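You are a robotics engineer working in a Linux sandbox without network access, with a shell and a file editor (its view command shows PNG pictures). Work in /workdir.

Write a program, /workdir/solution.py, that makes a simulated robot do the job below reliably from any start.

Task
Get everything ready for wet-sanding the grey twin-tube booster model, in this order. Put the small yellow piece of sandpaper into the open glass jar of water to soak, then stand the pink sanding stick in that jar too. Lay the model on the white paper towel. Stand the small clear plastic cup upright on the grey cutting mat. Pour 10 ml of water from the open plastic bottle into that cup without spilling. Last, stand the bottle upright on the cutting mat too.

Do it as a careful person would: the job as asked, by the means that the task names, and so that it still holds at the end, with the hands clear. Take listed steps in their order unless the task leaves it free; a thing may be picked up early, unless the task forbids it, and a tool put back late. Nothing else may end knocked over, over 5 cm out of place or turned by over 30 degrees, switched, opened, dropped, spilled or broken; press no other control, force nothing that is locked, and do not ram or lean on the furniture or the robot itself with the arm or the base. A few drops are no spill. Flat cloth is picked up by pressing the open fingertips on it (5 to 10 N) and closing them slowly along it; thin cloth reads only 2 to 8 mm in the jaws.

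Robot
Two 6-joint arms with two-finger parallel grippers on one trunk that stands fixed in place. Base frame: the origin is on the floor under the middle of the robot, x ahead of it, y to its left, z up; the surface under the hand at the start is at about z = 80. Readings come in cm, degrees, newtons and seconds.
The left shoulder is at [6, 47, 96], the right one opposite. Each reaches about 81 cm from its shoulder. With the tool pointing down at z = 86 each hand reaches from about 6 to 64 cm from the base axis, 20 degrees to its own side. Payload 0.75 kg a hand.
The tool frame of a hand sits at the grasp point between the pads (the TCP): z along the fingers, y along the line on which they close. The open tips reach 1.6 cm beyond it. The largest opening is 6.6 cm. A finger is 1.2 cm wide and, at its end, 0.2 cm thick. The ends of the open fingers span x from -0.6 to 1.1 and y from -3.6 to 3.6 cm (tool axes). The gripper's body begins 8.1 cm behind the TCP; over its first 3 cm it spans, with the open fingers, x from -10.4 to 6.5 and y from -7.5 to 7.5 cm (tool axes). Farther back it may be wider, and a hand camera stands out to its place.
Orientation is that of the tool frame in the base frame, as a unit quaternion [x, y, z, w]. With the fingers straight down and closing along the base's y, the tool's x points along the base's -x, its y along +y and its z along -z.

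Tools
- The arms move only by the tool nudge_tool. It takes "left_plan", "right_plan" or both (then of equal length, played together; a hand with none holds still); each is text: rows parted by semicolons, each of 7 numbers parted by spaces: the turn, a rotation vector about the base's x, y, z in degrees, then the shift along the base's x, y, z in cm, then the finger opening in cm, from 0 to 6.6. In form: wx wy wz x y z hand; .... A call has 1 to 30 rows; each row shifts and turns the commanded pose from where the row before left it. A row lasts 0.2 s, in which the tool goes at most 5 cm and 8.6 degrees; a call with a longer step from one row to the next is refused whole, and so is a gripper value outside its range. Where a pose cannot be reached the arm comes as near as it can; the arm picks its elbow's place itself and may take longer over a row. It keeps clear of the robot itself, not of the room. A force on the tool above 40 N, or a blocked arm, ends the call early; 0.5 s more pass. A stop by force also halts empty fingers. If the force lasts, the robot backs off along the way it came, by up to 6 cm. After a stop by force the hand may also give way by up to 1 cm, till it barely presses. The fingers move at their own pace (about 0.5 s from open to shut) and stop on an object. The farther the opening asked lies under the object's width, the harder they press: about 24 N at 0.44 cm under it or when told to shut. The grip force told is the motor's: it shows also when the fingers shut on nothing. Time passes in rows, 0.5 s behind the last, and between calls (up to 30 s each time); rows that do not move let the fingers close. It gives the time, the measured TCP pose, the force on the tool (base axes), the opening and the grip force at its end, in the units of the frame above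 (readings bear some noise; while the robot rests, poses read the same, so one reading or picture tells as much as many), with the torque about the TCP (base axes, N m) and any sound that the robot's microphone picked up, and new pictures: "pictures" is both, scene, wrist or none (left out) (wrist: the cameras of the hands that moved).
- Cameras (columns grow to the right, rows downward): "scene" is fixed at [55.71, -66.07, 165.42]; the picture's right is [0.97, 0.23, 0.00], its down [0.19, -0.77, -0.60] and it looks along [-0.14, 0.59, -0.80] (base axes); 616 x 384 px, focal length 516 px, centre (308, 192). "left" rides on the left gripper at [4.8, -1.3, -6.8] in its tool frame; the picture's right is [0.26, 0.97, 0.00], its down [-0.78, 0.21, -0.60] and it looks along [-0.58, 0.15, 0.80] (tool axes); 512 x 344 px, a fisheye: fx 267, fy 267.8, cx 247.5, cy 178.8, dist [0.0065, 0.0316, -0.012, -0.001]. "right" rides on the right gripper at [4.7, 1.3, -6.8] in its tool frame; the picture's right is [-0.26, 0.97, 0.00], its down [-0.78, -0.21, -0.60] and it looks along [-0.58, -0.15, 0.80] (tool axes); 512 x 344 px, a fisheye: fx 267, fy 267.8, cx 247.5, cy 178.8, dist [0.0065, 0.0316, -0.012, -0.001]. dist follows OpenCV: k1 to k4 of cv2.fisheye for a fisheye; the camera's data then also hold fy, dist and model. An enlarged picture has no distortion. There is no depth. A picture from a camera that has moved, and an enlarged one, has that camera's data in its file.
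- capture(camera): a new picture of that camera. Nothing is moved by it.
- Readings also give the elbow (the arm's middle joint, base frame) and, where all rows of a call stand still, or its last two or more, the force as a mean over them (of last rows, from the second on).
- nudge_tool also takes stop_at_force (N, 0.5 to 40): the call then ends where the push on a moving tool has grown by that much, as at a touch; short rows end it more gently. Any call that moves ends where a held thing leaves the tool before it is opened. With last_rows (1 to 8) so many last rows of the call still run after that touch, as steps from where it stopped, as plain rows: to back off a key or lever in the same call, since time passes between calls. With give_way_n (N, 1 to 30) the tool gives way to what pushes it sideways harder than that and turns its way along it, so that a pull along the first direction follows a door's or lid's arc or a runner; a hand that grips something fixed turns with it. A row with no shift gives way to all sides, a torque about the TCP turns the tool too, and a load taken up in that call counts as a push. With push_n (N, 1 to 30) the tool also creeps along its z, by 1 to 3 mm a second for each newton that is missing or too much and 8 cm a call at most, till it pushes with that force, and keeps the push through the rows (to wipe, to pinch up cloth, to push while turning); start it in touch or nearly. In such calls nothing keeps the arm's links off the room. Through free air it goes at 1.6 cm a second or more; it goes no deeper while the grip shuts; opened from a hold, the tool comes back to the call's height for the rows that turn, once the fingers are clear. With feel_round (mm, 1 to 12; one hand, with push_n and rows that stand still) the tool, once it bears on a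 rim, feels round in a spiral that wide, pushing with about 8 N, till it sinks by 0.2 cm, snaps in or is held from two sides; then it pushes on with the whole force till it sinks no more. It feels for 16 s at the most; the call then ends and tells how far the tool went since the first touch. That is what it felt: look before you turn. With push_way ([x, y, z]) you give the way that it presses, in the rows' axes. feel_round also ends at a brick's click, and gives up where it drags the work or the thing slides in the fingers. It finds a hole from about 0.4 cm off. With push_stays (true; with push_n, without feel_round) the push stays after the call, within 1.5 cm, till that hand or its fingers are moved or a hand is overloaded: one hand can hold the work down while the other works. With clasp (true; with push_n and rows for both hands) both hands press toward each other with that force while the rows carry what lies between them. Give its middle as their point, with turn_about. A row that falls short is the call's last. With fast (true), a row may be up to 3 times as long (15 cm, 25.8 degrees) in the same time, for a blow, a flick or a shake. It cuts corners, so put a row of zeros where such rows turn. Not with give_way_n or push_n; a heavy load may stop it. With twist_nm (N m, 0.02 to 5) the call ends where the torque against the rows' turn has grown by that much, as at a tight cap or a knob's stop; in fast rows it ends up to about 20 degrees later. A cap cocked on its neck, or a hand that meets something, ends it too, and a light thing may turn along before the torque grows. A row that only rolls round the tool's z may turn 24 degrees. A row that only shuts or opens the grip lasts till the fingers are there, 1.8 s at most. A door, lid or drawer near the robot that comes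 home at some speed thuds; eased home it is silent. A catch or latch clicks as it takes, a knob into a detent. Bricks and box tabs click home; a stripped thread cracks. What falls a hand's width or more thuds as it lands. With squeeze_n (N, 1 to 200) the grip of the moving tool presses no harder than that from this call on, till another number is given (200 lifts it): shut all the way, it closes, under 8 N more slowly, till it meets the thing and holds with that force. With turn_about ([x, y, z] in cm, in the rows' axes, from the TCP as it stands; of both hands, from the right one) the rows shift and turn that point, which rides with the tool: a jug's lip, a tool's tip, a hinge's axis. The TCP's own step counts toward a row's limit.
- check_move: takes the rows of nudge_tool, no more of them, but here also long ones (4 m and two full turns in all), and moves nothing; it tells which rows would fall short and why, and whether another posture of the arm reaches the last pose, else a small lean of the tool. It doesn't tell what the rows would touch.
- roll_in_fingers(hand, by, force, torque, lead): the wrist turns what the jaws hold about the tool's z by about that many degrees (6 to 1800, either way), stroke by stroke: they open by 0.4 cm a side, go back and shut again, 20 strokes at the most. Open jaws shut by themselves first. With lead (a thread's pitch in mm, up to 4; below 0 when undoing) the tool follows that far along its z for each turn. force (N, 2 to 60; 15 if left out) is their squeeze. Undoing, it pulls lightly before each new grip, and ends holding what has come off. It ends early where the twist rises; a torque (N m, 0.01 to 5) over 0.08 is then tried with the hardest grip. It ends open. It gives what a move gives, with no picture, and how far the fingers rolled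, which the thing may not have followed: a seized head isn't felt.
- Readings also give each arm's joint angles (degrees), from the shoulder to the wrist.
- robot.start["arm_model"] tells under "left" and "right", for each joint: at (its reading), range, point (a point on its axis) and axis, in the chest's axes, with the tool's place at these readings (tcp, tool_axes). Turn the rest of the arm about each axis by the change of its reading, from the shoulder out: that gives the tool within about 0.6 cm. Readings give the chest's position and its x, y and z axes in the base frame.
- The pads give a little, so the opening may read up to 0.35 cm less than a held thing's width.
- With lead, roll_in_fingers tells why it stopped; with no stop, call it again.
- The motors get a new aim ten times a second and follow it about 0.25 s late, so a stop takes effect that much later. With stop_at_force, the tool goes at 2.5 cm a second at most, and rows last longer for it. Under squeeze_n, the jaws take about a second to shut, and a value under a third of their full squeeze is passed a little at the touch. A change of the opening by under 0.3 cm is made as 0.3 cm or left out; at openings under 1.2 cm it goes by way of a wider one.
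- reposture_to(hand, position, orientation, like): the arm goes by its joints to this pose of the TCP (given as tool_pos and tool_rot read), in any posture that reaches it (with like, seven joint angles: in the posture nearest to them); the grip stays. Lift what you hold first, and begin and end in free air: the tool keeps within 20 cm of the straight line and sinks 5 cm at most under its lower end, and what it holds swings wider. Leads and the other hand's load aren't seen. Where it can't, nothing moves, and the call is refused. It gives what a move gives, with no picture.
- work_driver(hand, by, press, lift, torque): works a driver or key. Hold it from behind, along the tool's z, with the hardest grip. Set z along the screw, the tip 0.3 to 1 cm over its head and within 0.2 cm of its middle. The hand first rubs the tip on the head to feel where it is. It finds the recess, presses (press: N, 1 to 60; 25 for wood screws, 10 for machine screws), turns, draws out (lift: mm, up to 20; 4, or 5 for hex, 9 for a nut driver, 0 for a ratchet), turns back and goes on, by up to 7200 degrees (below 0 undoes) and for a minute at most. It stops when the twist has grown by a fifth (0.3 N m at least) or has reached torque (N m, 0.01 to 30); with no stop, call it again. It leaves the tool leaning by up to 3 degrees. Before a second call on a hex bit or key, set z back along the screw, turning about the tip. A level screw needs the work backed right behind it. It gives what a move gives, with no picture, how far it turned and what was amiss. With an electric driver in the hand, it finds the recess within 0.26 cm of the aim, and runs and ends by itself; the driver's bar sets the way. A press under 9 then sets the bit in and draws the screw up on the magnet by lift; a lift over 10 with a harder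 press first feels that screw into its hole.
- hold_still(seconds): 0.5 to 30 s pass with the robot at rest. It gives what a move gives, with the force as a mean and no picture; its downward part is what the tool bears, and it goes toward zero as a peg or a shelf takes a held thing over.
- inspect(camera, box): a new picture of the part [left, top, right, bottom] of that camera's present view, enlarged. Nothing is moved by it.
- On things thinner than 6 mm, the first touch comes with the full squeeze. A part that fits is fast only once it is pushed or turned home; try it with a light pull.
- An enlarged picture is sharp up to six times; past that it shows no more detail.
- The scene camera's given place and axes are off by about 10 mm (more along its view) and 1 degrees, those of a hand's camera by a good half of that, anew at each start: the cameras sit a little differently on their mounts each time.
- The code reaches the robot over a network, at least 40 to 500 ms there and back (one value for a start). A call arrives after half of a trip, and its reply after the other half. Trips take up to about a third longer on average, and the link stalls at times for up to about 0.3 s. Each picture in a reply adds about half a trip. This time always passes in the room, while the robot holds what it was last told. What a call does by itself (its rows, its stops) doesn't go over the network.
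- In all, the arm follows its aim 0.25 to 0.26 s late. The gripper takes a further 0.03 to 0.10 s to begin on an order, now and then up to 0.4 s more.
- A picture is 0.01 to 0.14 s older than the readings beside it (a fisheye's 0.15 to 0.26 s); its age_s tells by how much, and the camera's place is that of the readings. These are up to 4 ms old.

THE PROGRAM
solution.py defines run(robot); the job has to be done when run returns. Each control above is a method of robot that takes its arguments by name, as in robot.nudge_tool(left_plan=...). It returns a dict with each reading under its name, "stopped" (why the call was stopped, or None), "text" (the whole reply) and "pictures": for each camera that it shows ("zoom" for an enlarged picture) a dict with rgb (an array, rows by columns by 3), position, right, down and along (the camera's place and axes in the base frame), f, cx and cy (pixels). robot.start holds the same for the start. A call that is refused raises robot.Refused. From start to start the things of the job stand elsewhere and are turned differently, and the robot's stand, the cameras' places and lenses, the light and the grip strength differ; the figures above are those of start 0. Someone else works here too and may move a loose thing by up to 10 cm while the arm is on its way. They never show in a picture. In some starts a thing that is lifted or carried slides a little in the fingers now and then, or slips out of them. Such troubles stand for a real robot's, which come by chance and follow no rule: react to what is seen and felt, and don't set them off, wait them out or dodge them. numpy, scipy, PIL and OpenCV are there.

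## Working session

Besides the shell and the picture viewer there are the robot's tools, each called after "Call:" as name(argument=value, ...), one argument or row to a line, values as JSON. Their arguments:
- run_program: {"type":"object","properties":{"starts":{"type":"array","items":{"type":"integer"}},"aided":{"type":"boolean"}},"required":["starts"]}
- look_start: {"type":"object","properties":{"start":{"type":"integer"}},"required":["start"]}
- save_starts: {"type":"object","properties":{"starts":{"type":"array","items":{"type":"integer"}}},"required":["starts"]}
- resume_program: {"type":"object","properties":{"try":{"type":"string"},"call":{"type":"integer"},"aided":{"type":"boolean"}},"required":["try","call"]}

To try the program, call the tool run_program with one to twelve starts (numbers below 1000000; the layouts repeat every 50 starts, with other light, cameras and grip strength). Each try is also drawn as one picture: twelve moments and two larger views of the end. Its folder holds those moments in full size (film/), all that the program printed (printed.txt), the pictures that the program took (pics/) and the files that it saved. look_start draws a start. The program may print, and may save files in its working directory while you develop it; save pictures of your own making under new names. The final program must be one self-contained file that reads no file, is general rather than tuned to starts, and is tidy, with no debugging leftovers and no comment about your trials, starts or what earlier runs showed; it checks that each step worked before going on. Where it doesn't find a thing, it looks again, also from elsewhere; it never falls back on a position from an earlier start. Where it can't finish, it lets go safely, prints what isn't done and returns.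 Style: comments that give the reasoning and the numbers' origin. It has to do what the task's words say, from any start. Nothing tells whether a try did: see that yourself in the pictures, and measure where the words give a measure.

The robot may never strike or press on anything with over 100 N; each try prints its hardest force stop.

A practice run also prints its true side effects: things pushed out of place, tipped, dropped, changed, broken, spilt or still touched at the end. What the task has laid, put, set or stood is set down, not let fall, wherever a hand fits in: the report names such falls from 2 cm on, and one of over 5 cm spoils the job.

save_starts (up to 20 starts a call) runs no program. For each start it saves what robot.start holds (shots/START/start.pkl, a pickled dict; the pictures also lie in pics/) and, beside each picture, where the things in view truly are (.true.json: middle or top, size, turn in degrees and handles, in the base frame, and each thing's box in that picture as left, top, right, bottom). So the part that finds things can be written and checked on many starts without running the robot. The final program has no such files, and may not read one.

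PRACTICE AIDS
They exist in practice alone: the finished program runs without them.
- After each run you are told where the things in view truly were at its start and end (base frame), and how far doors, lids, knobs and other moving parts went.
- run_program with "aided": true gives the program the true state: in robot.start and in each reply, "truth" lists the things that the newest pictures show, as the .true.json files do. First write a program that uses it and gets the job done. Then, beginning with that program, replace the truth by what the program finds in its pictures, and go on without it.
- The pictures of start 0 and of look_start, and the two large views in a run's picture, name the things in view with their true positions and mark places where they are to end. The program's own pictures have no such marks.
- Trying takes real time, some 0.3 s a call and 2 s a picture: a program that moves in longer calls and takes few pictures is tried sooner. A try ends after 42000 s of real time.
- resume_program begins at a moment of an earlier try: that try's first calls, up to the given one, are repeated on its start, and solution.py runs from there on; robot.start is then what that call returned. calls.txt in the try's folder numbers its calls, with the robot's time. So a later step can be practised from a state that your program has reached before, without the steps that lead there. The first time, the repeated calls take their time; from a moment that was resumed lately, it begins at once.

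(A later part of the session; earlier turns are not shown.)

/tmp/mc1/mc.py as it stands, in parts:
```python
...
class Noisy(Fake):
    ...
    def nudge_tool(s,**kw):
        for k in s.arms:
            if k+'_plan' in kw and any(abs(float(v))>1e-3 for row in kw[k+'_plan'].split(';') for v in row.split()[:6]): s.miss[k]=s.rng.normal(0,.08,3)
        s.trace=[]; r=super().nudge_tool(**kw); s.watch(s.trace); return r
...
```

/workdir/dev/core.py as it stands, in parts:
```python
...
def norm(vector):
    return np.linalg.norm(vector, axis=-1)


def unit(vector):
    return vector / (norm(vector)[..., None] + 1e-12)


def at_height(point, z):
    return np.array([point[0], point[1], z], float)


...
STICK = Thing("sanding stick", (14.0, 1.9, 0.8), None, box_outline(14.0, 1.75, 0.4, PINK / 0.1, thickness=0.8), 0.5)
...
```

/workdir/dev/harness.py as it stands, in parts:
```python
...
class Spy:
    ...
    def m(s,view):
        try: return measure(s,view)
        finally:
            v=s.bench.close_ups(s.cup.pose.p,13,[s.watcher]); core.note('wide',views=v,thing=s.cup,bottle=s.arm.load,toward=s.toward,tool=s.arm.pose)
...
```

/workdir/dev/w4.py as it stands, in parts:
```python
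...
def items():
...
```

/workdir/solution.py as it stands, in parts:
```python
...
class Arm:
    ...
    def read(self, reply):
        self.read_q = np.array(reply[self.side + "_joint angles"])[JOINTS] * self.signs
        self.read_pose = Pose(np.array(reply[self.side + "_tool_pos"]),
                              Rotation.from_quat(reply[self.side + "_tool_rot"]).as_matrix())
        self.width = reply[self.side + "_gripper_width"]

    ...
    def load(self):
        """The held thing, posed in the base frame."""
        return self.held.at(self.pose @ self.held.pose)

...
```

View /workdir/dev/m.png

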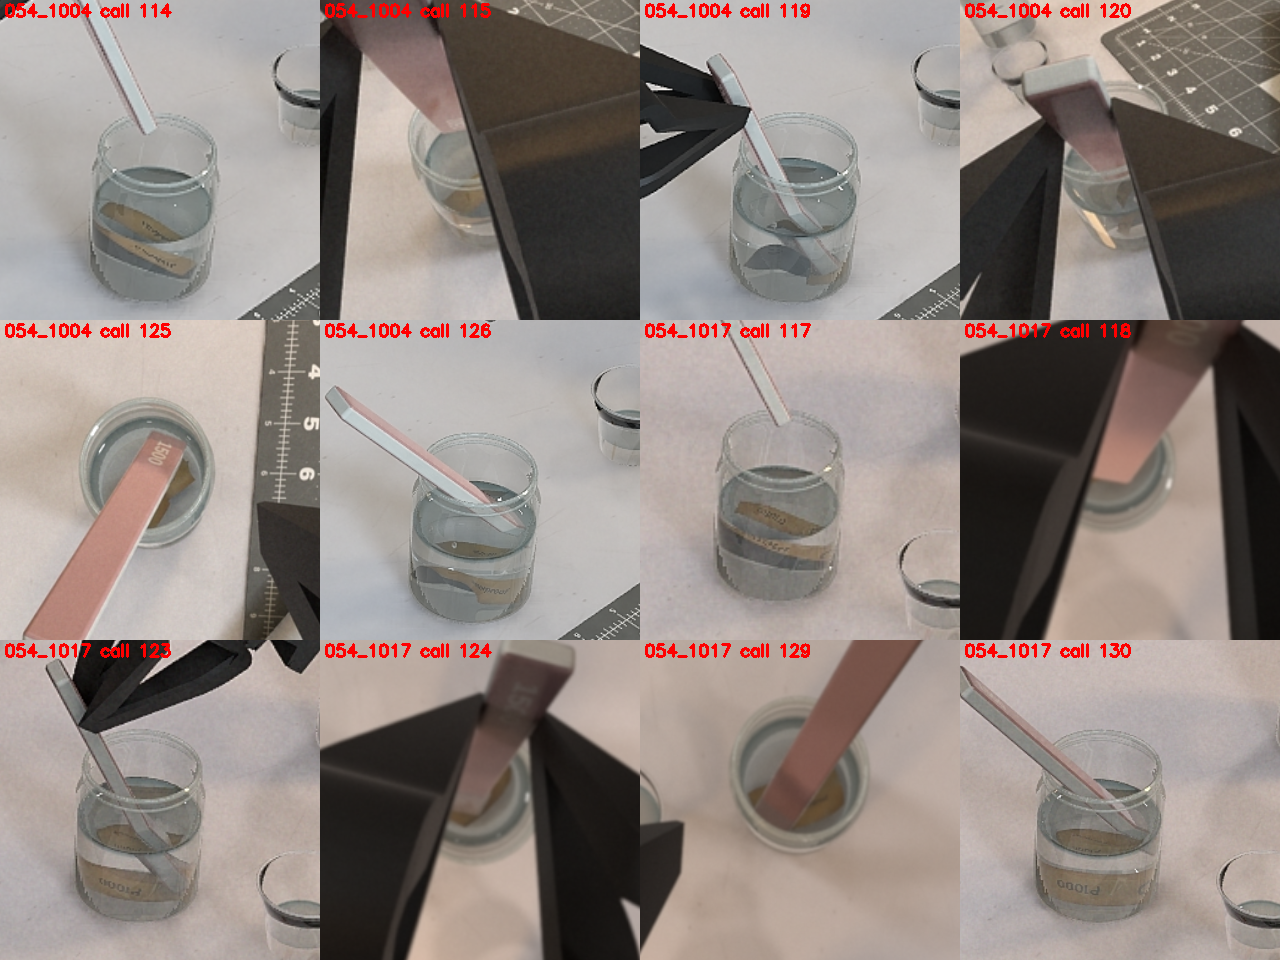

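```bash
cd /workdir; cat > dev/exp_release.py <<'E'
import numpy as np
from scipy.spatial.transform import Rotation
def run(robot):
    s=robot.start; side=min(('left','right'),key=lambda a:s[a+'_gripper_width'])
    z=Rotation.from_quat(s[side+'_tool_rot']).as_matrix()[:,2]
    def show(tag,r):
        t=[x for x in r['truth'] if 'fine sanding' in str(x.get('name'))] if isinstance(r.get('truth'),list) else r.get('truth')
        print(tag,'t %.1f'%r['time'],np.round(r[side+'_tool_pos'],1),'w %.2f'%r[side+'_gripper_width'],str([x.get('middle') for x in t] if isinstance(t,list) else t)[:200])
    def go(shift,opening,n=1):
        return robot.nudge_tool(**{side+'_plan':'; '.join(['0 0 0 %.3f %.3f %.3f %.2f'%(*shift,opening)]*n)},pictures='scene')
    show('held',go([0,0,0],0))
    show('open',go([0,0,0],3.6,4))
    show('wait',go([0,0,0],3.6,10))
    for k in range(7): show('back%d'%(k+1),go(-z/2,3.6,2))
    show('wait',go([0,0,0],3.6,20))
E
cp dev/exp_release.py solution.py; grep -h -i "stick" runs/051_start87/log.txt | head -12 | cut -c1-220; cat dev/wrapper.py | head -60
```

```text
    # survey name=sanding stick moved=[23.78  4.89 80.  ]-72/0.76
    # step name=sanding stick mat=[67.03  4.97 80.17]
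    # track name=sanding stick thing=[23.78  4.89 80.  ]-72 stayed=[23.71  4.89 80.  ]-72/1.04 moved=[23.71  4.89 80.  ]-72/1.03
    # own name=sanding stick thing=[23.71  4.89 80.  ]-72 stayed=[23.66  4.82 80.  ]-72/0.49
    # track name=sanding stick thing=[23.66  4.84 80.  ]-72 stayed=[23.73  4.84 80.  ]-72/0.80 moved=[23.73  4.84 80.  ]-72/0.79
    # own name=sanding stick thing=[23.73  4.84 80.  ]-72 stayed=[23.66  4.88 80.  ]-72/0.67
    # track name=sanding stick thing=[23.67  4.84 80.  ]-72 stayed=[23.67  4.91 80.  ]-71/0.81 moved=[23.67  4.91 80.  ]-71/0.81
    # own name=sanding stick thing=[23.67  4.91 80.  ]-71 stayed=[23.67  4.91 80.  ]-72/0.69
    # at name=sanding stick miss=[ 0.09 -0.04  0.01] thing=[23.67  4.91 80.  ]-72
    # width name=sanding stick width=1.60 side=right
    # width name=sanding stick width=1.60 side=right
    # held name=sanding stick thing=[23.71  4.8  84.01]-72 tool=[25.32  0.2  85.92]
import sys; sys.path.insert(0,'/workdir/dev')
import core, harness
def run(robot):
    core.run(harness.spy(robot))
```

Call:
resume_program(
  try="054_start1004",
  call=118,
  aided=true,
)

```text
start 1004: the program ran to its end; ended at 257 s after 11 calls; force stops 0; side effects: none; picture: runs/055_start1004/film.png
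truly, at the start (base frame, cm): curled sandpaper middle [33.5, -21.5, 80.2], its own corners [[33.5, -18.6, 80.0], [30.8, -22.6, 80.0], [33.6, -24.4, 80.0], [36.2, -20.4, 80.0]], 100% lying open; rinse jar middle [45.2, -13.5, 83.7], turned 122.0 degrees; fine sanding stick middle [31.6, 1.5, 80.4], turned -96.0 degrees; twin booster model middle [60.3, -15.3, 81.8], turned -126.0 degrees; paper towel middle [41.0, -42.0, 80.0], its own corners [[32.4, -28.5, 80.3], [34.1, -56.4, 80.1], [49.6, -55.5, 80.0], [47.9, -27.6, 80.3]], 100% lying open; water cup middle [43.3, 0.7, 81.9], turned -147.0 degrees; cutting mat top [67.5, -14.0, 80.2], turned -90.0 degrees; water bottle middle [43.8, 12.4, 88.1], turned 161.0 degrees; unpainted model wing middle [55.0, 17.5, 80.2], turned -95.0 degrees; stirring stick middle [51.5, 27.0, 80.1], turned -87.0 degrees; black clamp handle middle [62.5, 10.5, 80.7], turned to -0.0 degrees (shut 0.0, open 40.0); spring clamp middle [63.7, 11.7, 80.6], turned -52.0 degrees
truly, at the end (base frame, cm): curled sandpaper middle [45.5, -13.5, 81.1], its own corners [[45.5, -15.7, 82.5], [47.6, -12.9, 80.5], [46.7, -11.6, 80.4], [43.4, -14.7, 80.5]], 60% lying open; rinse jar middle [45.2, -13.5, 83.7], turned 122.0 degrees; fine sanding stick middle [44.3, -15.9, 88.4], turned -112.0 degrees; twin booster model middle [60.3, -15.3, 81.8], turned -126.0 degrees; paper towel middle [41.0, -42.0, 80.0], its own corners [[32.4, -28.5, 80.3], [34.1, -56.4, 80.1], [49.6, -55.5, 80.0], [47.9, -27.6, 80.3]], 100% lying open; water cup middle [43.3, 0.7, 81.9], turned -147.0 degrees; cutting mat top [67.5, -14.0, 80.2], turned -90.0 degrees; water bottle middle [43.8, 12.4, 88.1], turned 161.0 degrees; cutting mat middle [67.2, -19.9, 80.1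], turned -90.0 degrees; display base middle [58.0, -52.5, 81.0], turned -90.0 degrees; black clamp handle middle [62.5, 10.5, 80.7], turned to -0.0 degrees (shut 0.0, open 40.0); paint shaker plug middle [35.0, 60.3, 88.0], turned 0.0 degrees; primer jar lid middle [77.8, -1.4, 85.3], turned -73.0 degrees; wide brush middle [59.3, -61.6, 80.4], turned 1.0 degrees; spring clamp middle [63.7, 11.7, 80.6], turned -52.0 degrees; primer jar middle [77.8, -1.4, 83.0], turned -73.0 degrees
truly, parts that move: black clamp handle turns from 0 (shut) to 40 (open) degrees: -0 at the start, -0 to -0 on the way, -0 at the end
held t 237.4 [ 43.8 -18.1  91.2] w 1.66 [None]
open t 239.4 [ 43.6 -18.   90.9] w 3.64 [None]
wait t 242.4 [ 43.7 -18.   91. ] w 3.64 [None]
back1 t 243.8 [ 43.6 -18.7  90.7] w 3.64 [None]
back2 t 245.1 [ 43.1 -19.6  90.3] w 3.64 [None]
back3 t 246.5 [ 42.8 -20.6  90.7] w 3.64 [None]
back4 t 247.9 [ 42.5 -21.3  91.1] w 3.64 [None]
back5 t 249.3 [ 42.2 -22.2  91.4] w 3.64 [None]
back6 t 250.6 [ 41.9 -23.2  91.8] w 3.64 [None]
back7 t 252.0 [ 41.6 -24.1  92.1] w 3.64 [None]
wait t 257.0 [ 41.5 -24.1  92.2] w 3.64 [None]
```

Call:
resume_program(
  try="054_start1017",
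  call=122,
  aided=true,
)

```text
start 1017: the program ran to its end; ended at 229 s after 11 calls; force stops 0; side effects: sanding stick is still touched; picture: runs/056_start1017/film.png
truly, at the start (base frame, cm): curled sandpaper middle [33.5, -16.5, 80.2], its own corners [[33.5, -13.6, 80.0], [30.8, -17.6, 80.0], [33.6, -19.4, 80.0], [36.2, -15.4, 80.0]], 100% lying open; rinse jar middle [37.4, 2.9, 83.7], turned -74.0 degrees; fine sanding stick middle [33.5, -10.6, 80.4], turned -11.0 degrees; twin booster model middle [60.3, -10.3, 81.8], turned -126.0 degrees; paper towel middle [41.0, -37.0, 80.0], its own corners [[32.4, -23.5, 80.3], [34.1, -51.4, 80.1], [49.6, -50.5, 80.0], [47.9, -22.6, 80.3]], 100% lying open; water cup middle [45.9, 3.8, 81.9], turned 18.0 degrees; cutting mat top [67.5, -9.0, 80.2], turned -90.0 degrees; water bottle middle [41.7, 19.8, 88.1], turned 27.0 degrees; unpainted model wing middle [55.0, 22.5, 80.2], turned -95.0 degrees
truly, at the end (base frame, cm): curled sandpaper middle [37.4, 3.3, 80.9], its own corners [[39.0, 5.1, 81.1], [34.8, 3.5, 80.6], [36.1, 0.8, 81.4], [40.1, 2.9, 80.5]], 96% lying open; rinse jar middle [37.4, 2.9, 83.7], turned -74.0 degrees; fine sanding stick middle [36.5, 1.8, 86.9], turned 50.0 degrees; twin booster model middle [60.3, -10.3, 81.8], turned -126.0 degrees; paper towel middle [41.0, -37.0, 80.0], its own corners [[32.4, -23.5, 80.3], [34.1, -51.4, 80.1], [49.6, -50.5, 80.0], [47.9, -22.6, 80.3]], 100% lying open; water cup middle [45.9, 3.8, 81.9], turned 18.0 degrees; cutting mat top [67.5, -9.0, 80.2], turned -90.0 degrees; water bottle middle [41.7, 19.8, 88.1], turned 27.0 degrees; unpainted model wing middle [55.0, 22.5, 80.2], turned -95.0 degrees; black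 clamp handle middle [62.5, 15.5, 80.7], turned to -0.0 degrees (shut 0.0, open 40.0); spring clamp middle [63.7, 16.7, 80.6], turned -52.0 degrees; stirring stick middle [51.5, 32.0, 80.1], turned -87.0 degrees; cutting mat middle [67.2, -14.9, 80.1], turned -90.0 degrees; bottle cap middle [74.1, 15.3, 80.5], turned -90.0 degrees; primer jar lid middle [77.8, 3.6, 85.3], turned -73.0 degrees; primed model wing middle [66.5, 29.0, 80.2], turned -82.0 degrees
truly, parts that move: black clamp handle turns from 0 (shut) to 40 (open) degrees: -0 at the start, -0 to -0 on the way, -0 at the end; shaker jar holder turns from -50 (shut) to 50 (open) degrees: 0 at the start, 0 to 0 on the way, 0 at the end
held t 211.1 [ 17.2 -32.8 115.8] w 0.00 [None]
open t 212.9 [ 17.3 -32.8 115.8] w 3.58 [None]
wait t 215.7 [ 17.3 -32.8 115.8] w 3.58 [None]
back1 t 216.9 [ 17.1 -33.1 116.4] w 3.58 [None]
back2 t 218.0 [ 16.9 -33.6 117.2] w 3.58 [None]
back3 t 219.2 [ 16.6 -34.  118.2] w 3.58 [None]
back4 t 220.3 [ 16.4 -34.5 119.1] w 3.58 [None]
back5 t 221.5 [ 16.  -35.  120.1] w 3.58 [None]
back6 t 222.7 [ 15.7 -35.5 120.9] w 3.58 [None]
back7 t 223.8 [ 15.4 -36.  121.8] w 3.58 [None]
wait t 228.6 [ 15.4 -36.  122. ] w 3.58 [None]
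```

```bash
cd /workdir; cp dev/old/solution_053.py solution.py; md5sum solution.py
```

```text
77cf7baf2b30c06e8cc5e5de3e257dc1  solution.py
```

```bash
cd /workdir; f=$(ls shots/234/pics/*scene*.true.json shots/234/*scene*.true.json 2>/dev/null | head -1); python3 -c "
import json,sys;d=json.load(open('$f'));print(str(d)[:900])"; python3 - <<'E'
p='/workdir/dev/exp_release.py'; s=open(p).read()
s=s.replace("key=lambda a:s[a+'_gripper_width'])","key=lambda a:abs(s[a+'_gripper_width']-1.65))")
i=s.index("        t=[x for"); j=s.index("    def go")
s=s[:i]+'''        t=[x for x in r['truth'] if 'fine sanding' in str(x)]
        t=[v for x in t[:1] for k,v in x.items() if isinstance(v,(list,tuple)) and len(v)==3][:1]
        print(tag,'t %.1f'%r['time'],np.round(r[side+'_tool_pos'],1),'w %.2f'%r[side+'_gripper_width'],t)
'''+s[j:]
s=s.replace("    show('open',go([0,0,0],3.6,4))","    show('ease',go([0,0,0],2.0,1))\n    show('open',go([0,0,0],3.6,4))")
open(p,'w').write(s)
E
cp dev/exp_release.py solution.py
```

```text
{'time_s': 0.0, 'things': [{'name': 'curled sandpaper', 'centre': [38.5, -21.5, 80.2], 'corners': [[41.2, -20.4, 80.0], [38.5, -18.6, 80.0], [35.8, -22.6, 80.0], [38.6, -24.4, 80.0]], 'top_z': 80.5, 'own_corners': [[38.5, -18.6, 80.0], [35.8, -22.6, 80.0], [38.6, -24.4, 80.0], [41.2, -20.4, 80.0]], 'lies_open': 1.0, 'box': [341, 189, 358, 211]}, {'name': 'rinse jar', 'centre': [44.2, -13.4, 83.7], 'size': [6.0, 6.0, 7.4], 'yaw': -82.0, 'tilt': 0, 'foot_top_z': [80.0, 87.4], 'box': [329, 209, 363, 254]}, {'name': 'fine sanding stick', 'centre': [30.6, -2.2, 80.4], 'size': [14.0, 1.9, 0.8], 'yaw': 3.0, 'tilt': 0, 'foot_top_z': [80.0, 80.8], 'box': [404, 239, 469, 276]}, {'name': 'twin booster model', 'centre': [65.3, -15.4, 81.8], 'size': [22.2, 7.5, 3.3],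 'yaw': -126.0, 'tilt': 0, 'foot_top_z': [80.2, 83.5], 'box': [201, 217, 269, 337]}, {'name': 'paper towel', 'centre': [46.0, -42.0, 80.
```

Call:
resume_program(
  try="054_start1004",
  call=118,
  aided=true,
)

```text
start 1004: the program ran to its end; ended at 259 s after 12 calls; force stops 0; side effects: none; picture: runs/057_start1004/film.png
truly, at the start (base frame, cm): curled sandpaper middle [33.5, -21.5, 80.2], its own corners [[33.5, -18.6, 80.0], [30.8, -22.6, 80.0], [33.6, -24.4, 80.0], [36.2, -20.4, 80.0]], 100% lying open; rinse jar middle [45.2, -13.5, 83.7], turned 122.0 degrees; fine sanding stick middle [31.6, 1.5, 80.4], turned -96.0 degrees; twin booster model middle [60.3, -15.3, 81.8], turned -126.0 degrees; paper towel middle [41.0, -42.0, 80.0], its own corners [[32.4, -28.5, 80.3], [34.1, -56.4, 80.1], [49.6, -55.5, 80.0], [47.9, -27.6, 80.3]], 100% lying open; water cup middle [43.3, 0.7, 81.9], turned -147.0 degrees; cutting mat top [67.5, -14.0, 80.2], turned -90.0 degrees; water bottle middle [43.8, 12.4, 88.1], turned 161.0 degrees; unpainted model wing middle [55.0, 17.5, 80.2], turned -95.0 degrees; stirring stick middle [51.5, 27.0, 80.1], turned -87.0 degrees; black clamp handle middle [62.5, 10.5, 80.7], turned to -0.0 degrees (shut 0.0, open 40.0); spring clamp middle [63.7, 11.7, 80.6], turned -52.0 degrees
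truly, at the end (base frame, cm): rinse jar middle [45.2, -13.5, 83.7], turned 122.0 degrees; fine sanding stick middle [44.3, -16.0, 88.4], turned -112.0 degrees; twin booster model middle [60.3, -15.3, 81.8], turned -126.0 degrees; paper towel middle [41.0, -42.0, 80.0], its own corners [[32.4, -28.5, 80.3], [34.1, -56.4, 80.1], [49.6, -55.5, 80.0], [47.9, -27.6, 80.3]], 100% lying open; water cup middle [43.3, 0.7, 81.9], turned -147.0 degrees; cutting mat top [67.5, -14.0, 80.2], turned -90.0 degrees; water bottle middle [43.8, 12.4, 88.1], turned 161.0 degrees; cutting mat middle [67.2, -19.9, 80.1], turned -90.0 degrees; display base middle [58.0, -52.5, 81.0], turned -90.0 degrees; black clamp handle middle [62.5, 10.5, 80.7], turned to -0.0 degrees (shut 0.0, open 40.0); paint shaker plug middle [35.0, 60.3, 88.0], turned 0.0 degrees; primer jar lid middle [77.8, -1.4, 85.3], turned -73.0 degrees; wide brush middle [59.3, -61.6, 80.4], turned 1.0 degrees; spring clamp middle [63.7, 11.7, 80.6], turned -52.0 degrees; primer jar middle [77.8, -1.4, 83.0], turned -73.0 degrees
truly, parts that move: black clamp handle turns from 0 (shut) to 40 (open) degrees: -0 at the start, -0 to -0 on the way, -0 at the end
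held t 237.4 [ 43.8 -18.1  91.2] w 1.66 [[44.8, -14.9, 87.0]]
ease t 239.1 [ 43.6 -18.   90.9] w 2.05 [[44.3, -16.0, 88.4]]
open t 241.1 [ 43.7 -18.   91. ] w 3.64 [[44.3, -16.0, 88.4]]
wait t 244.0 [ 43.7 -18.   91. ] w 3.64 [[44.3, -16.0, 88.4]]
back1 t 245.5 [ 43.5 -18.6  90.6] w 3.64 [[44.3, -16.0, 88.4]]
back2 t 246.8 [ 43.2 -19.6  90.4] w 3.64 [[44.3, -16.0, 88.4]]
back3 t 248.2 [ 42.9 -20.5  90.7] w 3.64 [[44.3, -16.0, 88.4]]
back4 t 249.6 [ 42.6 -21.4  91.1] w 3.64 [[44.3, -16.0, 88.4]]
back5 t 251.0 [ 42.2 -22.2  91.4] w 3.64 [[44.3, -16.0, 88.4]]
back6 t 252.4 [ 41.9 -23.1  91.9] w 3.64 [[44.3, -16.0, 88.4]]
back7 t 253.8 [ 41.6 -24.1  92.1] w 3.64 [[44.3, -16.0, 88.4]]
wait t 258.8 [ 41.5 -24.2  92.1] w 3.64 [[44.3, -16.0, 88.4]]
```

Call:
resume_program(
  try="054_start1017",
  call=122,
  aided=true,
)

```text
start 1017: the program ran to its end; ended at 230 s after 12 calls; force stops 0; side effects: none; picture: runs/058_start1017/film.png
truly, at the start (base frame, cm): curled sandpaper middle [33.5, -16.5, 80.2], its own corners [[33.5, -13.6, 80.0], [30.8, -17.6, 80.0], [33.6, -19.4, 80.0], [36.2, -15.4, 80.0]], 100% lying open; rinse jar middle [37.4, 2.9, 83.7], turned -74.0 degrees; fine sanding stick middle [33.5, -10.6, 80.4], turned -11.0 degrees; twin booster model middle [60.3, -10.3, 81.8], turned -126.0 degrees; paper towel middle [41.0, -37.0, 80.0], its own corners [[32.4, -23.5, 80.3], [34.1, -51.4, 80.1], [49.6, -50.5, 80.0], [47.9, -22.6, 80.3]], 100% lying open; water cup middle [45.9, 3.8, 81.9], turned 18.0 degrees; cutting mat top [67.5, -9.0, 80.2], turned -90.0 degrees; water bottle middle [41.7, 19.8, 88.1], turned 27.0 degrees; unpainted model wing middle [55.0, 22.5, 80.2], turned -95.0 degrees
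truly, at the end (base frame, cm): rinse jar middle [37.4, 2.9, 83.7], turned -74.0 degrees; fine sanding stick middle [35.9, 1.1, 88.1], turned 50.0 degrees; twin booster model middle [60.3, -10.3, 81.8], turned -126.0 degrees; paper towel middle [41.0, -37.0, 80.0], its own corners [[32.4, -23.5, 80.3], [34.1, -51.4, 80.1], [49.6, -50.5, 80.0], [47.9, -22.6, 80.3]], 100% lying open; water cup middle [45.9, 3.8, 81.9], turned 18.0 degrees; cutting mat top [67.5, -9.0, 80.2], turned -90.0 degrees; water bottle middle [41.7, 19.8, 88.1], turned 27.0 degrees; unpainted model wing middle [55.0, 22.5, 80.2], turned -95.0 degrees; black clamp handle middle [62.5, 15.5, 80.7], turned to -0.0 degrees (shut 0.0, open 40.0); spring clamp middle [63.7, 16.7, 80.6], turned -52.0 degrees; stirring stick middle [51.5, 32.0, 80.1], turned -87.0 degrees; cutting mat middle [67.2, -14.9, 80.1], turned -90.0 degrees; bottle cap middle [74.1, 15.3, 80.5], turned -90.0 degrees; primed model wing middle [66.5, 29.0, 80.2], turned -82.0 degrees; coarse sanding stick middle [57.5, 37.0, 80.4], turned -93.0 degrees; primer jar lid middle [77.8, 3.6, 85.3], turned -73.0 degrees
truly, parts that move: black clamp handle turns from 0 (shut) to 40 (open) degrees: -0 at the start, -0 to -0 on the way, -0 at the end
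held t 210.9 [36.2  1.3 92.3] w 1.63 [[36.5, 1.8, 87.1]]
ease t 212.4 [36.3  1.3 92.2] w 2.02 [[35.9, 1.1, 88.1]]
open t 214.0 [36.3  1.3 92.1] w 3.62 [[35.9, 1.1, 88.1]]
wait t 216.8 [36.3  1.4 92. ] w 3.62 [[35.9, 1.1, 88.1]]
back1 t 217.9 [36.5  2.  92. ] w 3.62 [[35.9, 1.1, 88.1]]
back2 t 219.1 [36.9  2.5 92.2] w 3.62 [[35.9, 1.1, 88.1]]
back3 t 220.2 [37.2  2.9 92.6] w 3.62 [[35.9, 1.1, 88.1]]
back4 t 221.4 [37.6  3.3 93.2] w 3.62 [[35.9, 1.1, 88.1]]
back5 t 222.6 [37.9  3.8 93.6] w 3.62 [[35.9, 1.1, 88.1]]
back6 t 223.7 [38.4  4.3 94.4] w 3.62 [[35.9, 1.1, 88.1]]
back7 t 224.9 [38.8  4.7 95.2] w 3.62 [[35.9, 1.1, 88.1]]
wait t 229.7 [38.8  4.7 95.5] w 3.62 [[35.9, 1.1, 88.1]]
```

```bash
cd /workdir; cp dev/old/solution_053.py solution.py; md5sum solution.py
```

```text
77cf7baf2b30c06e8cc5e5de3e257dc1  solution.py
```

```bash
cd /workdir; md5sum solution.py; cat dev/harness.py | head -90; grep -n -i "truth\|true" runs/051_start87/log.txt | head -8 | cut -c1-250; grep -n "note(" src/j_job.py src/h_look.py | cut -c1-200
```

```text
77cf7baf2b30c06e8cc5e5de3e257dc1  solution.py
"""dev only: runs core.run with notes, truth logging and saved states"""
import core, pickle, time, glob, os, traceback, numpy as np, cv2
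from core import *
np.set_printoptions(precision=2,suppress=True,linewidth=200)
LIMIT=16000
class Spy:
    def __init__(s,robot,n=0):
        s._r=robot; s.start=robot.start; s.Refused=robot.Refused; s.n=n; s.T={}; s.pics={}; s.f=open('notes.pkl','wb'); s.t=0; s.log=open('log.txt','w'); s.seen(robot.start); s.t0=time.time()
    def seen(s,r):
        for t in (r.get('truth') or []):
            if 'centre' in t: s.T[t['name']]=t
        s.t=r.get('time',s.t)
        for k,p in (r.get('pictures') or {}).items(): s.pics[key(p['rgb'])]='%03d_%s'%(s.n,k)
    def __getattr__(s,name):
        fn=getattr(s._r,name)
        def call(**kw):
            if time.time()-s.t0>LIMIT: print('OUT OF REAL TIME',file=s.log,flush=True); raise KeyboardInterrupt
            s.n+=1; t=time.time(); r=fn(**kw); s.seen(r)
            side=[k[:-5] for k in kw if k.endswith('_plan')]; x=''
            if side: k=side[0]; x='%s rows %d pos %s F %s w %.2f'%(k,kw[k+'_plan'].count(';')+1,r[k+'_tool_pos'],r[k+'_force'],r[k+'_gripper_width'])
            extra=[l for l in r.get('text','').split('\n') if 'sound' in l or 'heard' in l]
            print(s.n,'%.1f real %.0f +%.1f'%(s.t,time.time()-s.t0,time.time()-t),name,kw.get('camera',''),x,r.get('stopped') or '',extra or '',file=s.log,flush=True)
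            return r
        return call
    def note(s,tag,**kw):
        if 'views' in kw: kw['views']=[replace(v,rgb=s.pics.get(key(v.rgb),v.rgb)) for v in kw['views']]
        pickle.dump(dict(kw,tag=tag,call=s.n,t=s.t,truth=dict(s.T)),s.f); s.f.flush()
        print('    #',tag,' '.join(f'{k}={short(v)}' for k,v in kw.items() if k not in('views','spots')),file=s.log,flush=True)
def key(rgb): return np.asarray(rgb[::37,::41]).astype(np.uint8).tobytes()
def short(v):
    if isinstance(v,Thing): return str(v.pose.p)+('%.0f'%azimuth(v.pose.R[:,0]) if v.turning else '')
    if isinstance(v,Pose): return str(v.p)
    if isinstance(v,tuple): return '/'.join(short(x) for x in v)
    if isinstance(v,(float,np.floating)): return '%.2f'%v
    return str(v)
def owners(job): return [job.bench,*job.bench.arms]
def save(job,robot):
    for o in owners(job): o.robot=None
    pickle.dump(job,open('state_%03d.pkl'%robot.n,'wb'))
    for o in owners(job): o.robot=robot
def restore(path,robot):
    job=pickle.load(open(path,'rb'))
    for o in owners(job): o.robot=robot
    for n,t in job.things.items():
        for k in KINDS:
            if k.name==n and k.size==t.size: job.things[n]=k.at(t.pose)
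    return job
KINDS=(PAPER,FOLDED_PAPER,STICK,TOWEL,MODEL,JAR,CUP,BOTTLE)
def spy(robot,n=0):
    robot=Spy(robot,n); core.note=robot.note
    def p(*a): print(*a); print('  >>',*a,file=robot.log,flush=True)
    core.print=p
    if not hasattr(Job,'_attempt'): Job._attempt=Job.attempt
    def attempt(job,kind,*a):
        save(job,robot); robot.note('step',name=kind.name,mat=job.bench.mat.p); Job._attempt(job,kind,*a)
    Job.attempt=attempt
    return robot
def dry():
    """everything but the water: tilts only to 45 degrees"""
    def run(self,amount):
        held=self.arm.held
        view,seen,sure=self.cup_view(); self.things[CUP.name]=seen; c=cup_content(view,seen); core.note('level',content=c[0],clear=c[1])
        self.aim_lip(45); self.tilt_to(0,.8); self.arm.held=held; self.poured=amount
    Pour.run=run
def only(count):
    """stop after the first steps"""
    def work(self,left):
        for step in self.steps()[:count]: self.attempt(*step)
        core.note('end')
    Job.work=work
def splash(dose=14):
    """experiment: starts near the known onset and takes a wide picture after each dip"""
    core.DOSE=dose
    known=pickle.load(open('/workdir/dev/onsets.pkl','rb'))
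    work=Job.work
    def begin(job,left):
        b,j=job.things['bottle'].pose.p[:2],job.things['jar'].pose.p[:2]
        k=min(known.values(),key=lambda v:norm(b-v[1])+norm(j-v[2])); job.pour.peak=k[0]-2.0+6
        work(job,left)
    Job.work=begin
    measure=Pour.measure
    def m(s,view):
        try: return measure(s,view)
        finally:
            v=s.bench.close_ups(s.cup.pose.p,13,[s.watcher]); core.note('wide',views=v,thing=s.cup,bottle=s.arm.load,toward=s.toward,tool=s.arm.pose)
    Pour.measure=m
    dip=Pour.dip
    def d(s,tilt):
        if not hasattr(s,'first'):
            s.first=1; v=s.bench.close_ups(s.cup.pose.p,13,[s.watcher]); core.note('wide',views=v,thing=s.cup,bottle=s.arm.load,toward=s.toward,tool=s.arm.pose)
144:    # paper thing=[43.57  5.75 80.  ] sunk=True
src/j_job.py:46:        note("at", name=thing.name, miss=arm.pose.p - pose.p, thing=thing)
src/j_job.py:91:        note("width", name=kind.name, width=arm.width, side=arm.side)
src/j_job.py:101:        note("width", name=arm.held.name, width=arm.width, side=arm.side)
src/j_job.py:104:        note("held", name=arm.held.name, thing=arm.load, tool=arm.pose)
src/j_job.py:146:        note("down", name=name, miss=arm.load.pose.p - pose.p)
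src/j_job.py:162:            note("over", name=arm.held.name, thing=arm.load, tool=arm.pose, jar=self.things[JAR.name], goal=pose)
src/j_job.py:164:            note("in", name=arm.held.name, miss=arm.pose.p - inside.p)
src/h_look.py:74:        note("track", name=kind.name, views=views, thing=thing, stayed=(stayed, for_stayed), moved=(moved, for_moved))
src/h_look.py:100:            note("own", name=kind.name, views=own, thing=thing, stayed=(close, for_close))
src/h_look.py:113:            note("survey", name=kind.name, views=views, moved=(found, sure))
src/h_look.py:119:                note("closer", name=kind.name, views=closer, moved=(found, sure))
src/h_look.py:178:        note("gauge", name=held.name, views=views, thing=held.at(tool @ held.pose), best=moved, near=stayed,
src/h_look.py:193:                note("paper", views=[view], thing=jar, spots=spots, sunk=sunk)
src/h_look.py:217:            note("stick", views=views, moved=(STICK.at(place(*best[:, None])[0]), sure), best=best)
```

```bash
cd /workdir/dev; export OMP_NUM_THREADS=1; cat > sk1.py <<'E'
from harness import *
import sys
def notes(f):
    o=[]
    with open(f,'rb') as h:
        while True:
            try: o.append(pickle.load(h))
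            except Exception: return o
rows=[]
for f in sorted(glob.glob('/workdir/runs/0*/notes.pkl')):
    run=f.split('/')[3]
    if int(run[:3])<36: continue
    N=notes(f); S=[k for k,n in enumerate(N) if n['tag']=='stick']
    if not S: continue
    n=N[S[0]]; T=n['truth']
    if 'fine sanding stick' not in T: continue
    ov=[m for m in N[:S[0]] if m['tag']=='over' and m['name']==STICK.name]; g=[m for m in N[:S[0]] if m['tag']=='gauge']; i=[m for m in N[:S[0]] if m['tag']=='in']
    if not ov or not g: continue
    j=np.array(T['rinse jar']['centre']); s=T['fine sanding stick']; h=g[-1]['truth']['fine sanding stick']; e=N[-1]['truth']['fine sanding stick']
    off=np.array(s['centre'])-j; a=unit(at_height(off,0)); ho=np.array(h['centre'])-j
    pp=T['curled sandpaper']; P=np.array(pp['own_corners'])-j; ph=np.array(g[-1]['truth']['curled sandpaper']['own_corners'])-j
    footh=h['foot_top_z'][0]
    rows.append((s['centre'][2],run,'held r %.1f z %.1f tilt %s foot %.1f'%(ho@a,h['centre'][2],h['tilt'],footh),'| r %.1f z %.1f tilt %s foot %.1f'%(norm(off[:2]),s['centre'][2],s['tilt'],s['foot_top_z'][0]),'end %.1f'%e['centre'][2],'| seen',np.round(n['best'][1:],1),'%.2f'%n['moved'][1],'paper top %.1f moved %.1f'%(pp['top_z'],np.abs(P-ph).max()),'miss %.1f'%i[-1]['miss'][2]))
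for r in sorted(rows,key=lambda r:r[0]): print(*r[1:])
E
python3 sk1.py > o1.txt 2>&1; wc -l o1.txt; head -8 o1.txt; echo ...; sed -n '9,$p' o1.txt | awk 'NR%4==0' | head -14; echo ...; tail -22 o1.txt
```

```text
55 o1.txt
046_start214 held r 18.6 z 84.1 tilt 1 foot 83.6 | r 18.6 z 80.4 tilt 0 foot 80.0 end 88.0 | seen [33.1  3.5] 0.11 paper top 82.0 moved 0.0 miss -0.1
046_start226 held r 14.9 z 84.5 tilt 2 foot 83.9 | r 14.9 z 80.4 tilt 0 foot 80.0 end 87.2 | seen [28.6  4. ] 0.19 paper top 84.6 moved 0.0 miss -0.1
044_start102 held r 5.3 z 102.1 tilt 94 foot 95.1 | r 3.2 z 86.9 tilt 79 foot 80.0 end 86.9 | seen [16.8] 0.68 paper top 81.5 moved 0.2 miss -0.1
046_start222 held r 1.2 z 86.9 tilt 66 foot 80.4 | r 1.5 z 86.9 tilt 59 foot 80.7 end 86.9 | seen [29.6  3.8] 0.81 paper top 82.6 moved 0.6 miss -0.0
044_start108 held r 3.3 z 95.4 tilt 63 foot 89.0 | r 1.4 z 87.0 tilt 59 foot 80.8 end 87.1 | seen [32.3] 0.75 paper top 83.1 moved 0.1 miss 0.1
044_start132 held r 3.1 z 95.4 tilt 65 foot 88.8 | r 1.5 z 87.0 tilt 59 foot 80.8 end 87.0 | seen [30.9] 1.06 paper top 82.6 moved 2.2 miss 0.0
045_start151 held r 3.3 z 95.8 tilt 66 foot 89.2 | r 1.5 z 87.0 tilt 59 foot 80.8 end 87.0 | seen [30.4] 0.67 paper top 81.9 moved 1.1 miss -0.0
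045_start159 held r 3.1 z 95.6 tilt 67 foot 89.0 | r 1.6 z 87.0 tilt 58 foot 80.9 end 87.1 | seen [32.4] 0.92 paper top 81.6 moved 2.6 miss -0.0
...
045_start181 held r 3.4 z 95.4 tilt 68 foot 88.8 | r 1.5 z 87.0 tilt 59 foot 80.8 end 87.0 | seen [32.] 0.74 paper top 82.7 moved 0.5 miss -0.0
044_start119 held r 3.2 z 95.2 tilt 112 foot 88.6 | r 1.5 z 87.1 tilt 121 foot 80.9 end 87.1 | seen [29.6] 0.55 paper top 82.0 moved 0.0 miss -0.1
046_start102 held r 1.5 z 87.0 tilt 117 foot 80.5 | r 1.5 z 87.1 tilt 122 foot 80.9 end 87.1 | seen [31.8  4.2] 0.74 paper top 82.8 moved 0.1 miss -0.0
047_start253 held r 1.2 z 87.1 tilt 68 foot 80.4 | r 1.5 z 87.1 tilt 58 foot 80.9 end 87.3 | seen [27.9  3.4] 0.76 paper top 82.5 moved 0.2 miss 0.2
045_start164 held r 2.9 z 96.0 tilt 65 foot 89.5 | r 1.6 z 87.2 tilt 57 foot 81.1 end 87.2 | seen [43.9] 0.59 paper top 81.7 moved 1.7 miss -0.2
046_start212 held r 1.0 z 87.0 tilt 66 foot 80.5 | r 1.6 z 87.2 tilt 57 foot 81.1 end 87.4 | seen [31.6  3.8] 0.80 paper top 81.5 moved 0.0 miss 0.1
047_start266 held r 1.6 z 87.1 tilt 65 foot 80.6 | r 1.7 z 87.3 tilt 57 foot 81.2 end 87.4 | seen [32.1  4.1] 0.85 paper top 81.5 moved 0.1 miss 0.1
047_start250 held r 1.4 z 87.0 tilt 114 foot 80.4 | r 1.8 z 87.6 tilt 124 foot 81.5 end 87.6 | seen [34.6  4.3] 0.88 paper top 81.4 moved 0.1 miss 0.2
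047_start277 held r 1.4 z 87.0 tilt 66 foot 80.4 | r 2.0 z 87.7 tilt 55 foot 81.7 end 87.7 | seen [32.1  3.7] 0.84 paper top 81.6 moved 0.2 miss -0.0
047_start257 held r 1.3 z 87.0 tilt 67 foot 80.4 | r 2.2 z 88.0 tilt 52 foot 82.3 end 88.0 | seen [36.6  3.9] 0.81 paper top 81.3 moved 0.2 miss 0.1
050_start87 held r 1.2 z 87.0 tilt 114 foot 80.5 | r 2.3 z 88.1 tilt 129 foot 82.5 end 83.5 | seen [37.5  3.9] 0.78 paper top 81.5 moved 1.0 miss -0.1
...
044_start101 held r 3.2 z 95.8 tilt 64 foot 89.3 | r 1.7 z 87.3 tilt 57 foot 81.2 end 87.4 | seen [43.2] 0.61 paper top 81.4 moved 2.5 miss -0.0
046_start163 held r 1.3 z 86.9 tilt 65 foot 80.4 | r 1.6 z 87.3 tilt 57 foot 81.1 end 87.3 | seen [27.9  3.4] 0.74 paper top 81.8 moved 0.1 miss 0.0
047_start266 held r 1.6 z 87.1 tilt 65 foot 80.6 | r 1.7 z 87.3 tilt 57 foot 81.2 end 87.4 | seen [32.1  4.1] 0.85 paper top 81.5 moved 0.1 miss 0.1
051_start257 held r 1.3 z 87.2 tilt 66 foot 80.6 | r 1.6 z 87.3 tilt 57 foot 81.2 end 87.3 | seen [32.5  4. ] 0.73 paper top 81.8 moved 0.1 miss 0.1
051_start287 held r 1.1 z 87.0 tilt 114 foot 80.5 | r 1.6 z 87.3 tilt 123 foot 81.3 end 87.3 | seen [33.5  4.3] 0.89 paper top 81.8 moved 0.5 miss 0.0
044_start105 held r 2.9 z 95.7 tilt 65 foot 89.2 | r 1.7 z 87.4 tilt 57 foot 81.3 end 87.4 | seen [34.8] 0.75 paper top 81.5 moved 0.0 miss 0.1
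047_start250 held r 1.4 z 87.0 tilt 114 foot 80.4 | r 1.8 z 87.6 tilt 124 foot 81.5 end 87.6 | seen [34.6  4.3] 0.88 paper top 81.4 moved 0.1 miss 0.2
047_start275 held r 1.3 z 87.0 tilt 66 foot 80.5 | r 1.8 z 87.6 tilt 55 foot 81.6 end 87.6 | seen [34.7  4. ] 0.78 paper top 81.5 moved 0.2 miss 0.0
051_start237 held r 1.3 z 87.0 tilt 114 foot 80.4 | r 1.8 z 87.6 tilt 125 foot 81.7 end 87.6 | seen [35.2  4.2] 0.87 paper top 81.4 moved 0.3 miss -0.0
046_start179 held r 1.2 z 87.1 tilt 65 foot 80.6 | r 2.0 z 87.7 tilt 54 foot 81.8 end 87.7 | seen [33.3  3.8] 0.77 paper top 81.3 moved 0.2 miss 0.1
047_start277 held r 1.4 z 87.0 tilt 66 foot 80.4 | r 2.0 z 87.7 tilt 55 foot 81.7 end 87.7 | seen [32.1  3.7] 0.84 paper top 81.6 moved 0.2 miss -0.0
044_start117 held r 3.5 z 95.6 tilt 68 foot 88.9 | r 2.0 z 87.8 tilt 54 foot 81.9 end 87.8 | seen [43.2] 0.81 paper top 81.5 moved 0.3 miss -0.1
045_start179 held r 3.5 z 95.5 tilt 66 foot 89.0 | r 2.0 z 87.8 tilt 54 foot 81.9 end 87.8 | seen [46.4] 0.77 paper top 83.8 moved 2.7 miss -0.1
045_start156 held r 3.0 z 95.6 tilt 66 foot 89.1 | r 2.2 z 87.9 tilt 52 foot 82.1 end 87.9 | seen [24.4] 0.50 paper top 81.6 moved 2.1 miss 0.0
047_start257 held r 1.3 z 87.0 tilt 67 foot 80.4 | r 2.2 z 88.0 tilt 52 foot 82.3 end 88.0 | seen [36.6  3.9] 0.81 paper top 81.3 moved 0.2 miss 0.1
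051_start87 held r 1.4 z 87.0 tilt 114 foot 80.4 | r 2.1 z 88.0 tilt 128 foot 82.2 end 88.0 | seen [35.6  3.9] 0.80 paper top 81.4 moved 0.1 miss -0.1
045_start163 held r 3.4 z 95.5 tilt 65 foot 88.9 | r 2.3 z 88.1 tilt 51 foot 82.4 end 88.1 | seen [29.] 0.48 paper top 82.0 moved 2.4 miss -0.0
050_start137 held r 1.2 z 87.0 tilt 114 foot 80.4 | r 2.2 z 88.1 tilt 129 foot 82.4 end 88.1 | seen [36.9  4. ] 0.85 paper top 82.3 moved 1.0 miss 0.1
050_start87 held r 1.2 z 87.0 tilt 114 foot 80.5 | r 2.3 z 88.1 tilt 129 foot 82.5 end 83.5 | seen [37.5  3.9] 0.78 paper top 81.5 moved 1.0 miss -0.1
044_start104 held r 3.3 z 95.6 tilt 114 foot 89.1 | r 2.3 z 88.2 tilt 130 foot 82.6 end 88.2 | seen [32.] 0.32 paper top 81.3 moved 3.3 miss 0.1
047_start283 held r 1.5 z 87.1 tilt 69 foot 80.4 | r 2.3 z 88.2 tilt 50 foot 82.6 end 88.2 | seen [39.4  4.1] 0.68 paper top 81.5 moved 0.3 miss 0.4
044_start127 held r 3.1 z 95.5 tilt 66 foot 88.9 | r 2.5 z 88.3 tilt 50 foot 82.6 end 88.3 | seen [26.8] 0.68 paper top 81.4 moved 1.8 miss 0.1
```

```bash
cd /workdir; cat > dev/exp_release.py <<'E'
import numpy as np
from scipy.spatial.transform import Rotation
def run(robot):
    s=robot.start; side=min(('left','right'),key=lambda a:abs(s[a+'_gripper_width']-1.65))
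    def get(r,name): return next((x for x in r['truth'] if name in x['name']),None)
    def show(tag,r):
        t,j=get(r,'fine sanding'),get(r,'rinse jar'); o=np.array(t['centre'])-j['centre']
        print(tag,'r %.1f z %.1f tilt %s foot %.1f'%(np.hypot(*o[:2]),t['centre'][2],t['tilt'],t['foot_top_z'][0]),'jar',j['centre'],j['tilt']); return r
    def go(row,opening,n=1,**k):
        return robot.nudge_tool(**{side+'_plan':'; '.join([' '.join('%.3f'%v for v in (*row,opening))]*n)},pictures='scene',**k)
    r=show('held',go([0]*6,0))
    j=np.array(get(r,'rinse jar')['centre']); c=np.array(get(r,'fine sanding')['centre']); a=c-j; a[2]=0; a/=np.linalg.norm(a)
    w=np.cross([0,0,1],a)*0.75; about=(c-r[side+'_tool_pos']).tolist()
    for k in range(3):
        r=show('lean',go([*w,0,0,-0.03],0,3,turn_about=(c-r[side+'_tool_pos']).tolist()))
    show('open',go([0]*6,3.6,4))
E
cp dev/exp_release.py solution.py
```

```text
(no output)
```

Call:
resume_program(
  try="054_start1004",
  call=118,
  aided=true,
)

```text
start 1004: the program ran to its end; ended at 244 s after 5 calls; force stops 0; side effects: none; picture: runs/059_start1004/film.png
truly, at the start (base frame, cm): curled sandpaper middle [33.5, -21.5, 80.2], its own corners [[33.5, -18.6, 80.0], [30.8, -22.6, 80.0], [33.6, -24.4, 80.0], [36.2, -20.4, 80.0]], 100% lying open; rinse jar middle [45.2, -13.5, 83.7], turned 122.0 degrees; fine sanding stick middle [31.6, 1.5, 80.4], turned -96.0 degrees; twin booster model middle [60.3, -15.3, 81.8], turned -126.0 degrees; paper towel middle [41.0, -42.0, 80.0], its own corners [[32.4, -28.5, 80.3], [34.1, -56.4, 80.1], [49.6, -55.5, 80.0], [47.9, -27.6, 80.3]], 100% lying open; water cup middle [43.3, 0.7, 81.9], turned -147.0 degrees; cutting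 mat top [67.5, -14.0, 80.2], turned -90.0 degrees; water bottle middle [43.8, 12.4, 88.1], turned 161.0 degrees; unpainted model wing middle [55.0, 17.5, 80.2], turned -95.0 degrees; stirring stick middle [51.5, 27.0, 80.1], turned -87.0 degrees; black clamp handle middle [62.5, 10.5, 80.7], turned to -0.0 degrees (shut 0.0, open 40.0); spring clamp middle [63.7, 11.7, 80.6], turned -52.0 degrees
truly, at the end (base frame, cm): rinse jar middle [45.3, -13.3, 83.7], turned 123.0 degrees; fine sanding stick middle [44.7, -15.2, 87.6], turned -109.0 degrees; twin booster model middle [60.3, -15.3, 81.8], turned -126.0 degrees; paper towel middle [41.0, -42.0, 80.0], its own corners [[32.4, -28.5, 80.3], [34.1, -56.4, 80.1], [49.6, -55.5, 80.0], [47.9, -27.6, 80.3]], 100% lying open; water cup middle [43.3, 0.7, 81.9], turned -147.0 degrees; cutting mat top [67.5, -14.0, 80.2], turned -90.0 degrees; water bottle middle [43.8, 12.4, 88.1], turned 161.0 degrees; cutting mat middle [67.2, -19.9, 80.1], turned -90.0 degrees; black clamp handle middle [62.5, 10.5, 80.7], turned to -0.0 degrees (shut 0.0, open 40.0); spring clamp middle [63.7, 11.7, 80.6], turned -52.0 degrees; primer jar lid middle [77.8, -1.4, 85.3], turned -73.0 degrees; display base middle [58.0, -52.5, 81.0], turned -90.0 degrees; primer jar middle [77.8, -1.4, 83.0], turned -73.0 degrees; unpainted model wing middle [55.0, 17.5, 80.2], turned -95.0 degrees; paint shaker plug middle [35.0, 60.3, 88.0], turned 0.0 degrees; bottle cap middle [74.1, 10.3, 80.5], turned -90.0 degrees
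truly, parts that move: black clamp handle turns from 0 (shut) to 40 (open) degrees: -0 at the start, -0 to -0 on the way, -0 at the end
held r 1.5 z 87.0 tilt 113 foot 80.4 jar [45.2, -13.5, 83.7] 0
lean r 1.3 z 87.0 tilt 115 foot 80.5 jar [45.2, -13.4, 83.7] 0
lean r 1.2 z 86.9 tilt 118 foot 80.6 jar [45.2, -13.4, 83.7] 0
lean r 1.4 z 86.9 tilt 120 foot 80.6 jar [45.3, -13.3, 83.7] 0
open r 2.0 z 87.6 tilt 126 foot 81.7 jar [45.3, -13.3, 83.7] 0
```

Call:
resume_program(
  try="054_start1017",
  call=122,
  aided=true,
)

```text
start 1017: the program ran to its end; ended at 217 s after 5 calls; force stops 0; side effects: none; picture: runs/060_start1017/film.png
truly, at the start (base frame, cm): curled sandpaper middle [33.5, -16.5, 80.2], its own corners [[33.5, -13.6, 80.0], [30.8, -17.6, 80.0], [33.6, -19.4, 80.0], [36.2, -15.4, 80.0]], 100% lying open; rinse jar middle [37.4, 2.9, 83.7], turned -74.0 degrees; fine sanding stick middle [33.5, -10.6, 80.4], turned -11.0 degrees; twin booster model middle [60.3, -10.3, 81.8], turned -126.0 degrees; paper towel middle [41.0, -37.0, 80.0], its own corners [[32.4, -23.5, 80.3], [34.1, -51.4, 80.1], [49.6, -50.5, 80.0], [47.9, -22.6, 80.3]], 100% lying open; water cup middle [45.9, 3.8, 81.9], turned 18.0 degrees; cutting mat top [67.5, -9.0, 80.2], turned -90.0 degrees; water bottle middle [41.7, 19.8, 88.1], turned 27.0 degrees; unpainted model wing middle [55.0, 22.5, 80.2], turned -95.0 degrees
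truly, at the end (base frame, cm): rinse jar middle [37.5, 3.0, 83.7], turned -74.0 degrees; fine sanding stick middle [36.2, 1.5, 87.7], turned 50.0 degrees; twin booster model middle [60.3, -10.3, 81.8], turned -126.0 degrees; paper towel middle [41.0, -37.0, 80.0], its own corners [[32.4, -23.5, 80.3], [34.1, -51.4, 80.1], [49.6, -50.5, 80.0], [47.9, -22.6, 80.3]], 100% lying open; water cup middle [45.9, 3.8, 81.9], turned 18.0 degrees; cutting mat top [67.5, -9.0, 80.2], turned -90.0 degrees; water bottle middle [41.7, 19.8, 88.1], turned 27.0 degrees; unpainted model wing middle [55.0, 22.5, 80.2], turned -95.0 degrees; black clamp handle middle [62.5, 15.5, 80.7], turned to -0.0 degrees (shut 0.0, open 40.0); spring clamp middle [63.7, 16.7, 80.6], turned -52.0 degrees; stirring stick middle [51.5, 32.0, 80.1], turned -87.0 degrees; cutting mat middle [67.2, -14.9, 80.1], turned -90.0 degrees; bottle cap middle [74.1, 15.3, 80.5], turned -90.0 degrees; primer jar lid middle [77.8, 3.6, 85.3], turned -73.0 degrees; primed model wing middle [66.5, 29.0, 80.2], turned -82.0 degrees; primer jar middle [77.8, 3.6, 83.0], turned -73.0 degrees
truly, parts that move: black clamp handle turns from 0 (shut) to 40 (open) degrees: -0 at the start, -0 to -0 on the way, -0 at the end
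held r 1.4 z 87.1 tilt 66 foot 80.5 jar [37.4, 2.9, 83.7] 0
lean r 1.6 z 86.9 tilt 64 foot 80.4 jar [37.4, 2.9, 83.7] 0
lean r 1.2 z 86.8 tilt 62 foot 80.4 jar [37.4, 2.9, 83.7] 0
lean r 1.3 z 86.7 tilt 60 foot 80.4 jar [37.5, 3.0, 83.7] 0
open r 2.0 z 87.7 tilt 54 foot 81.8 jar [37.5, 3.0, 83.7] 0
```

```bash
cd /workdir; cp dev/old/solution_053.py solution.py; md5sum solution.py
```

```text
77cf7baf2b30c06e8cc5e5de3e257dc1  solution.py
```

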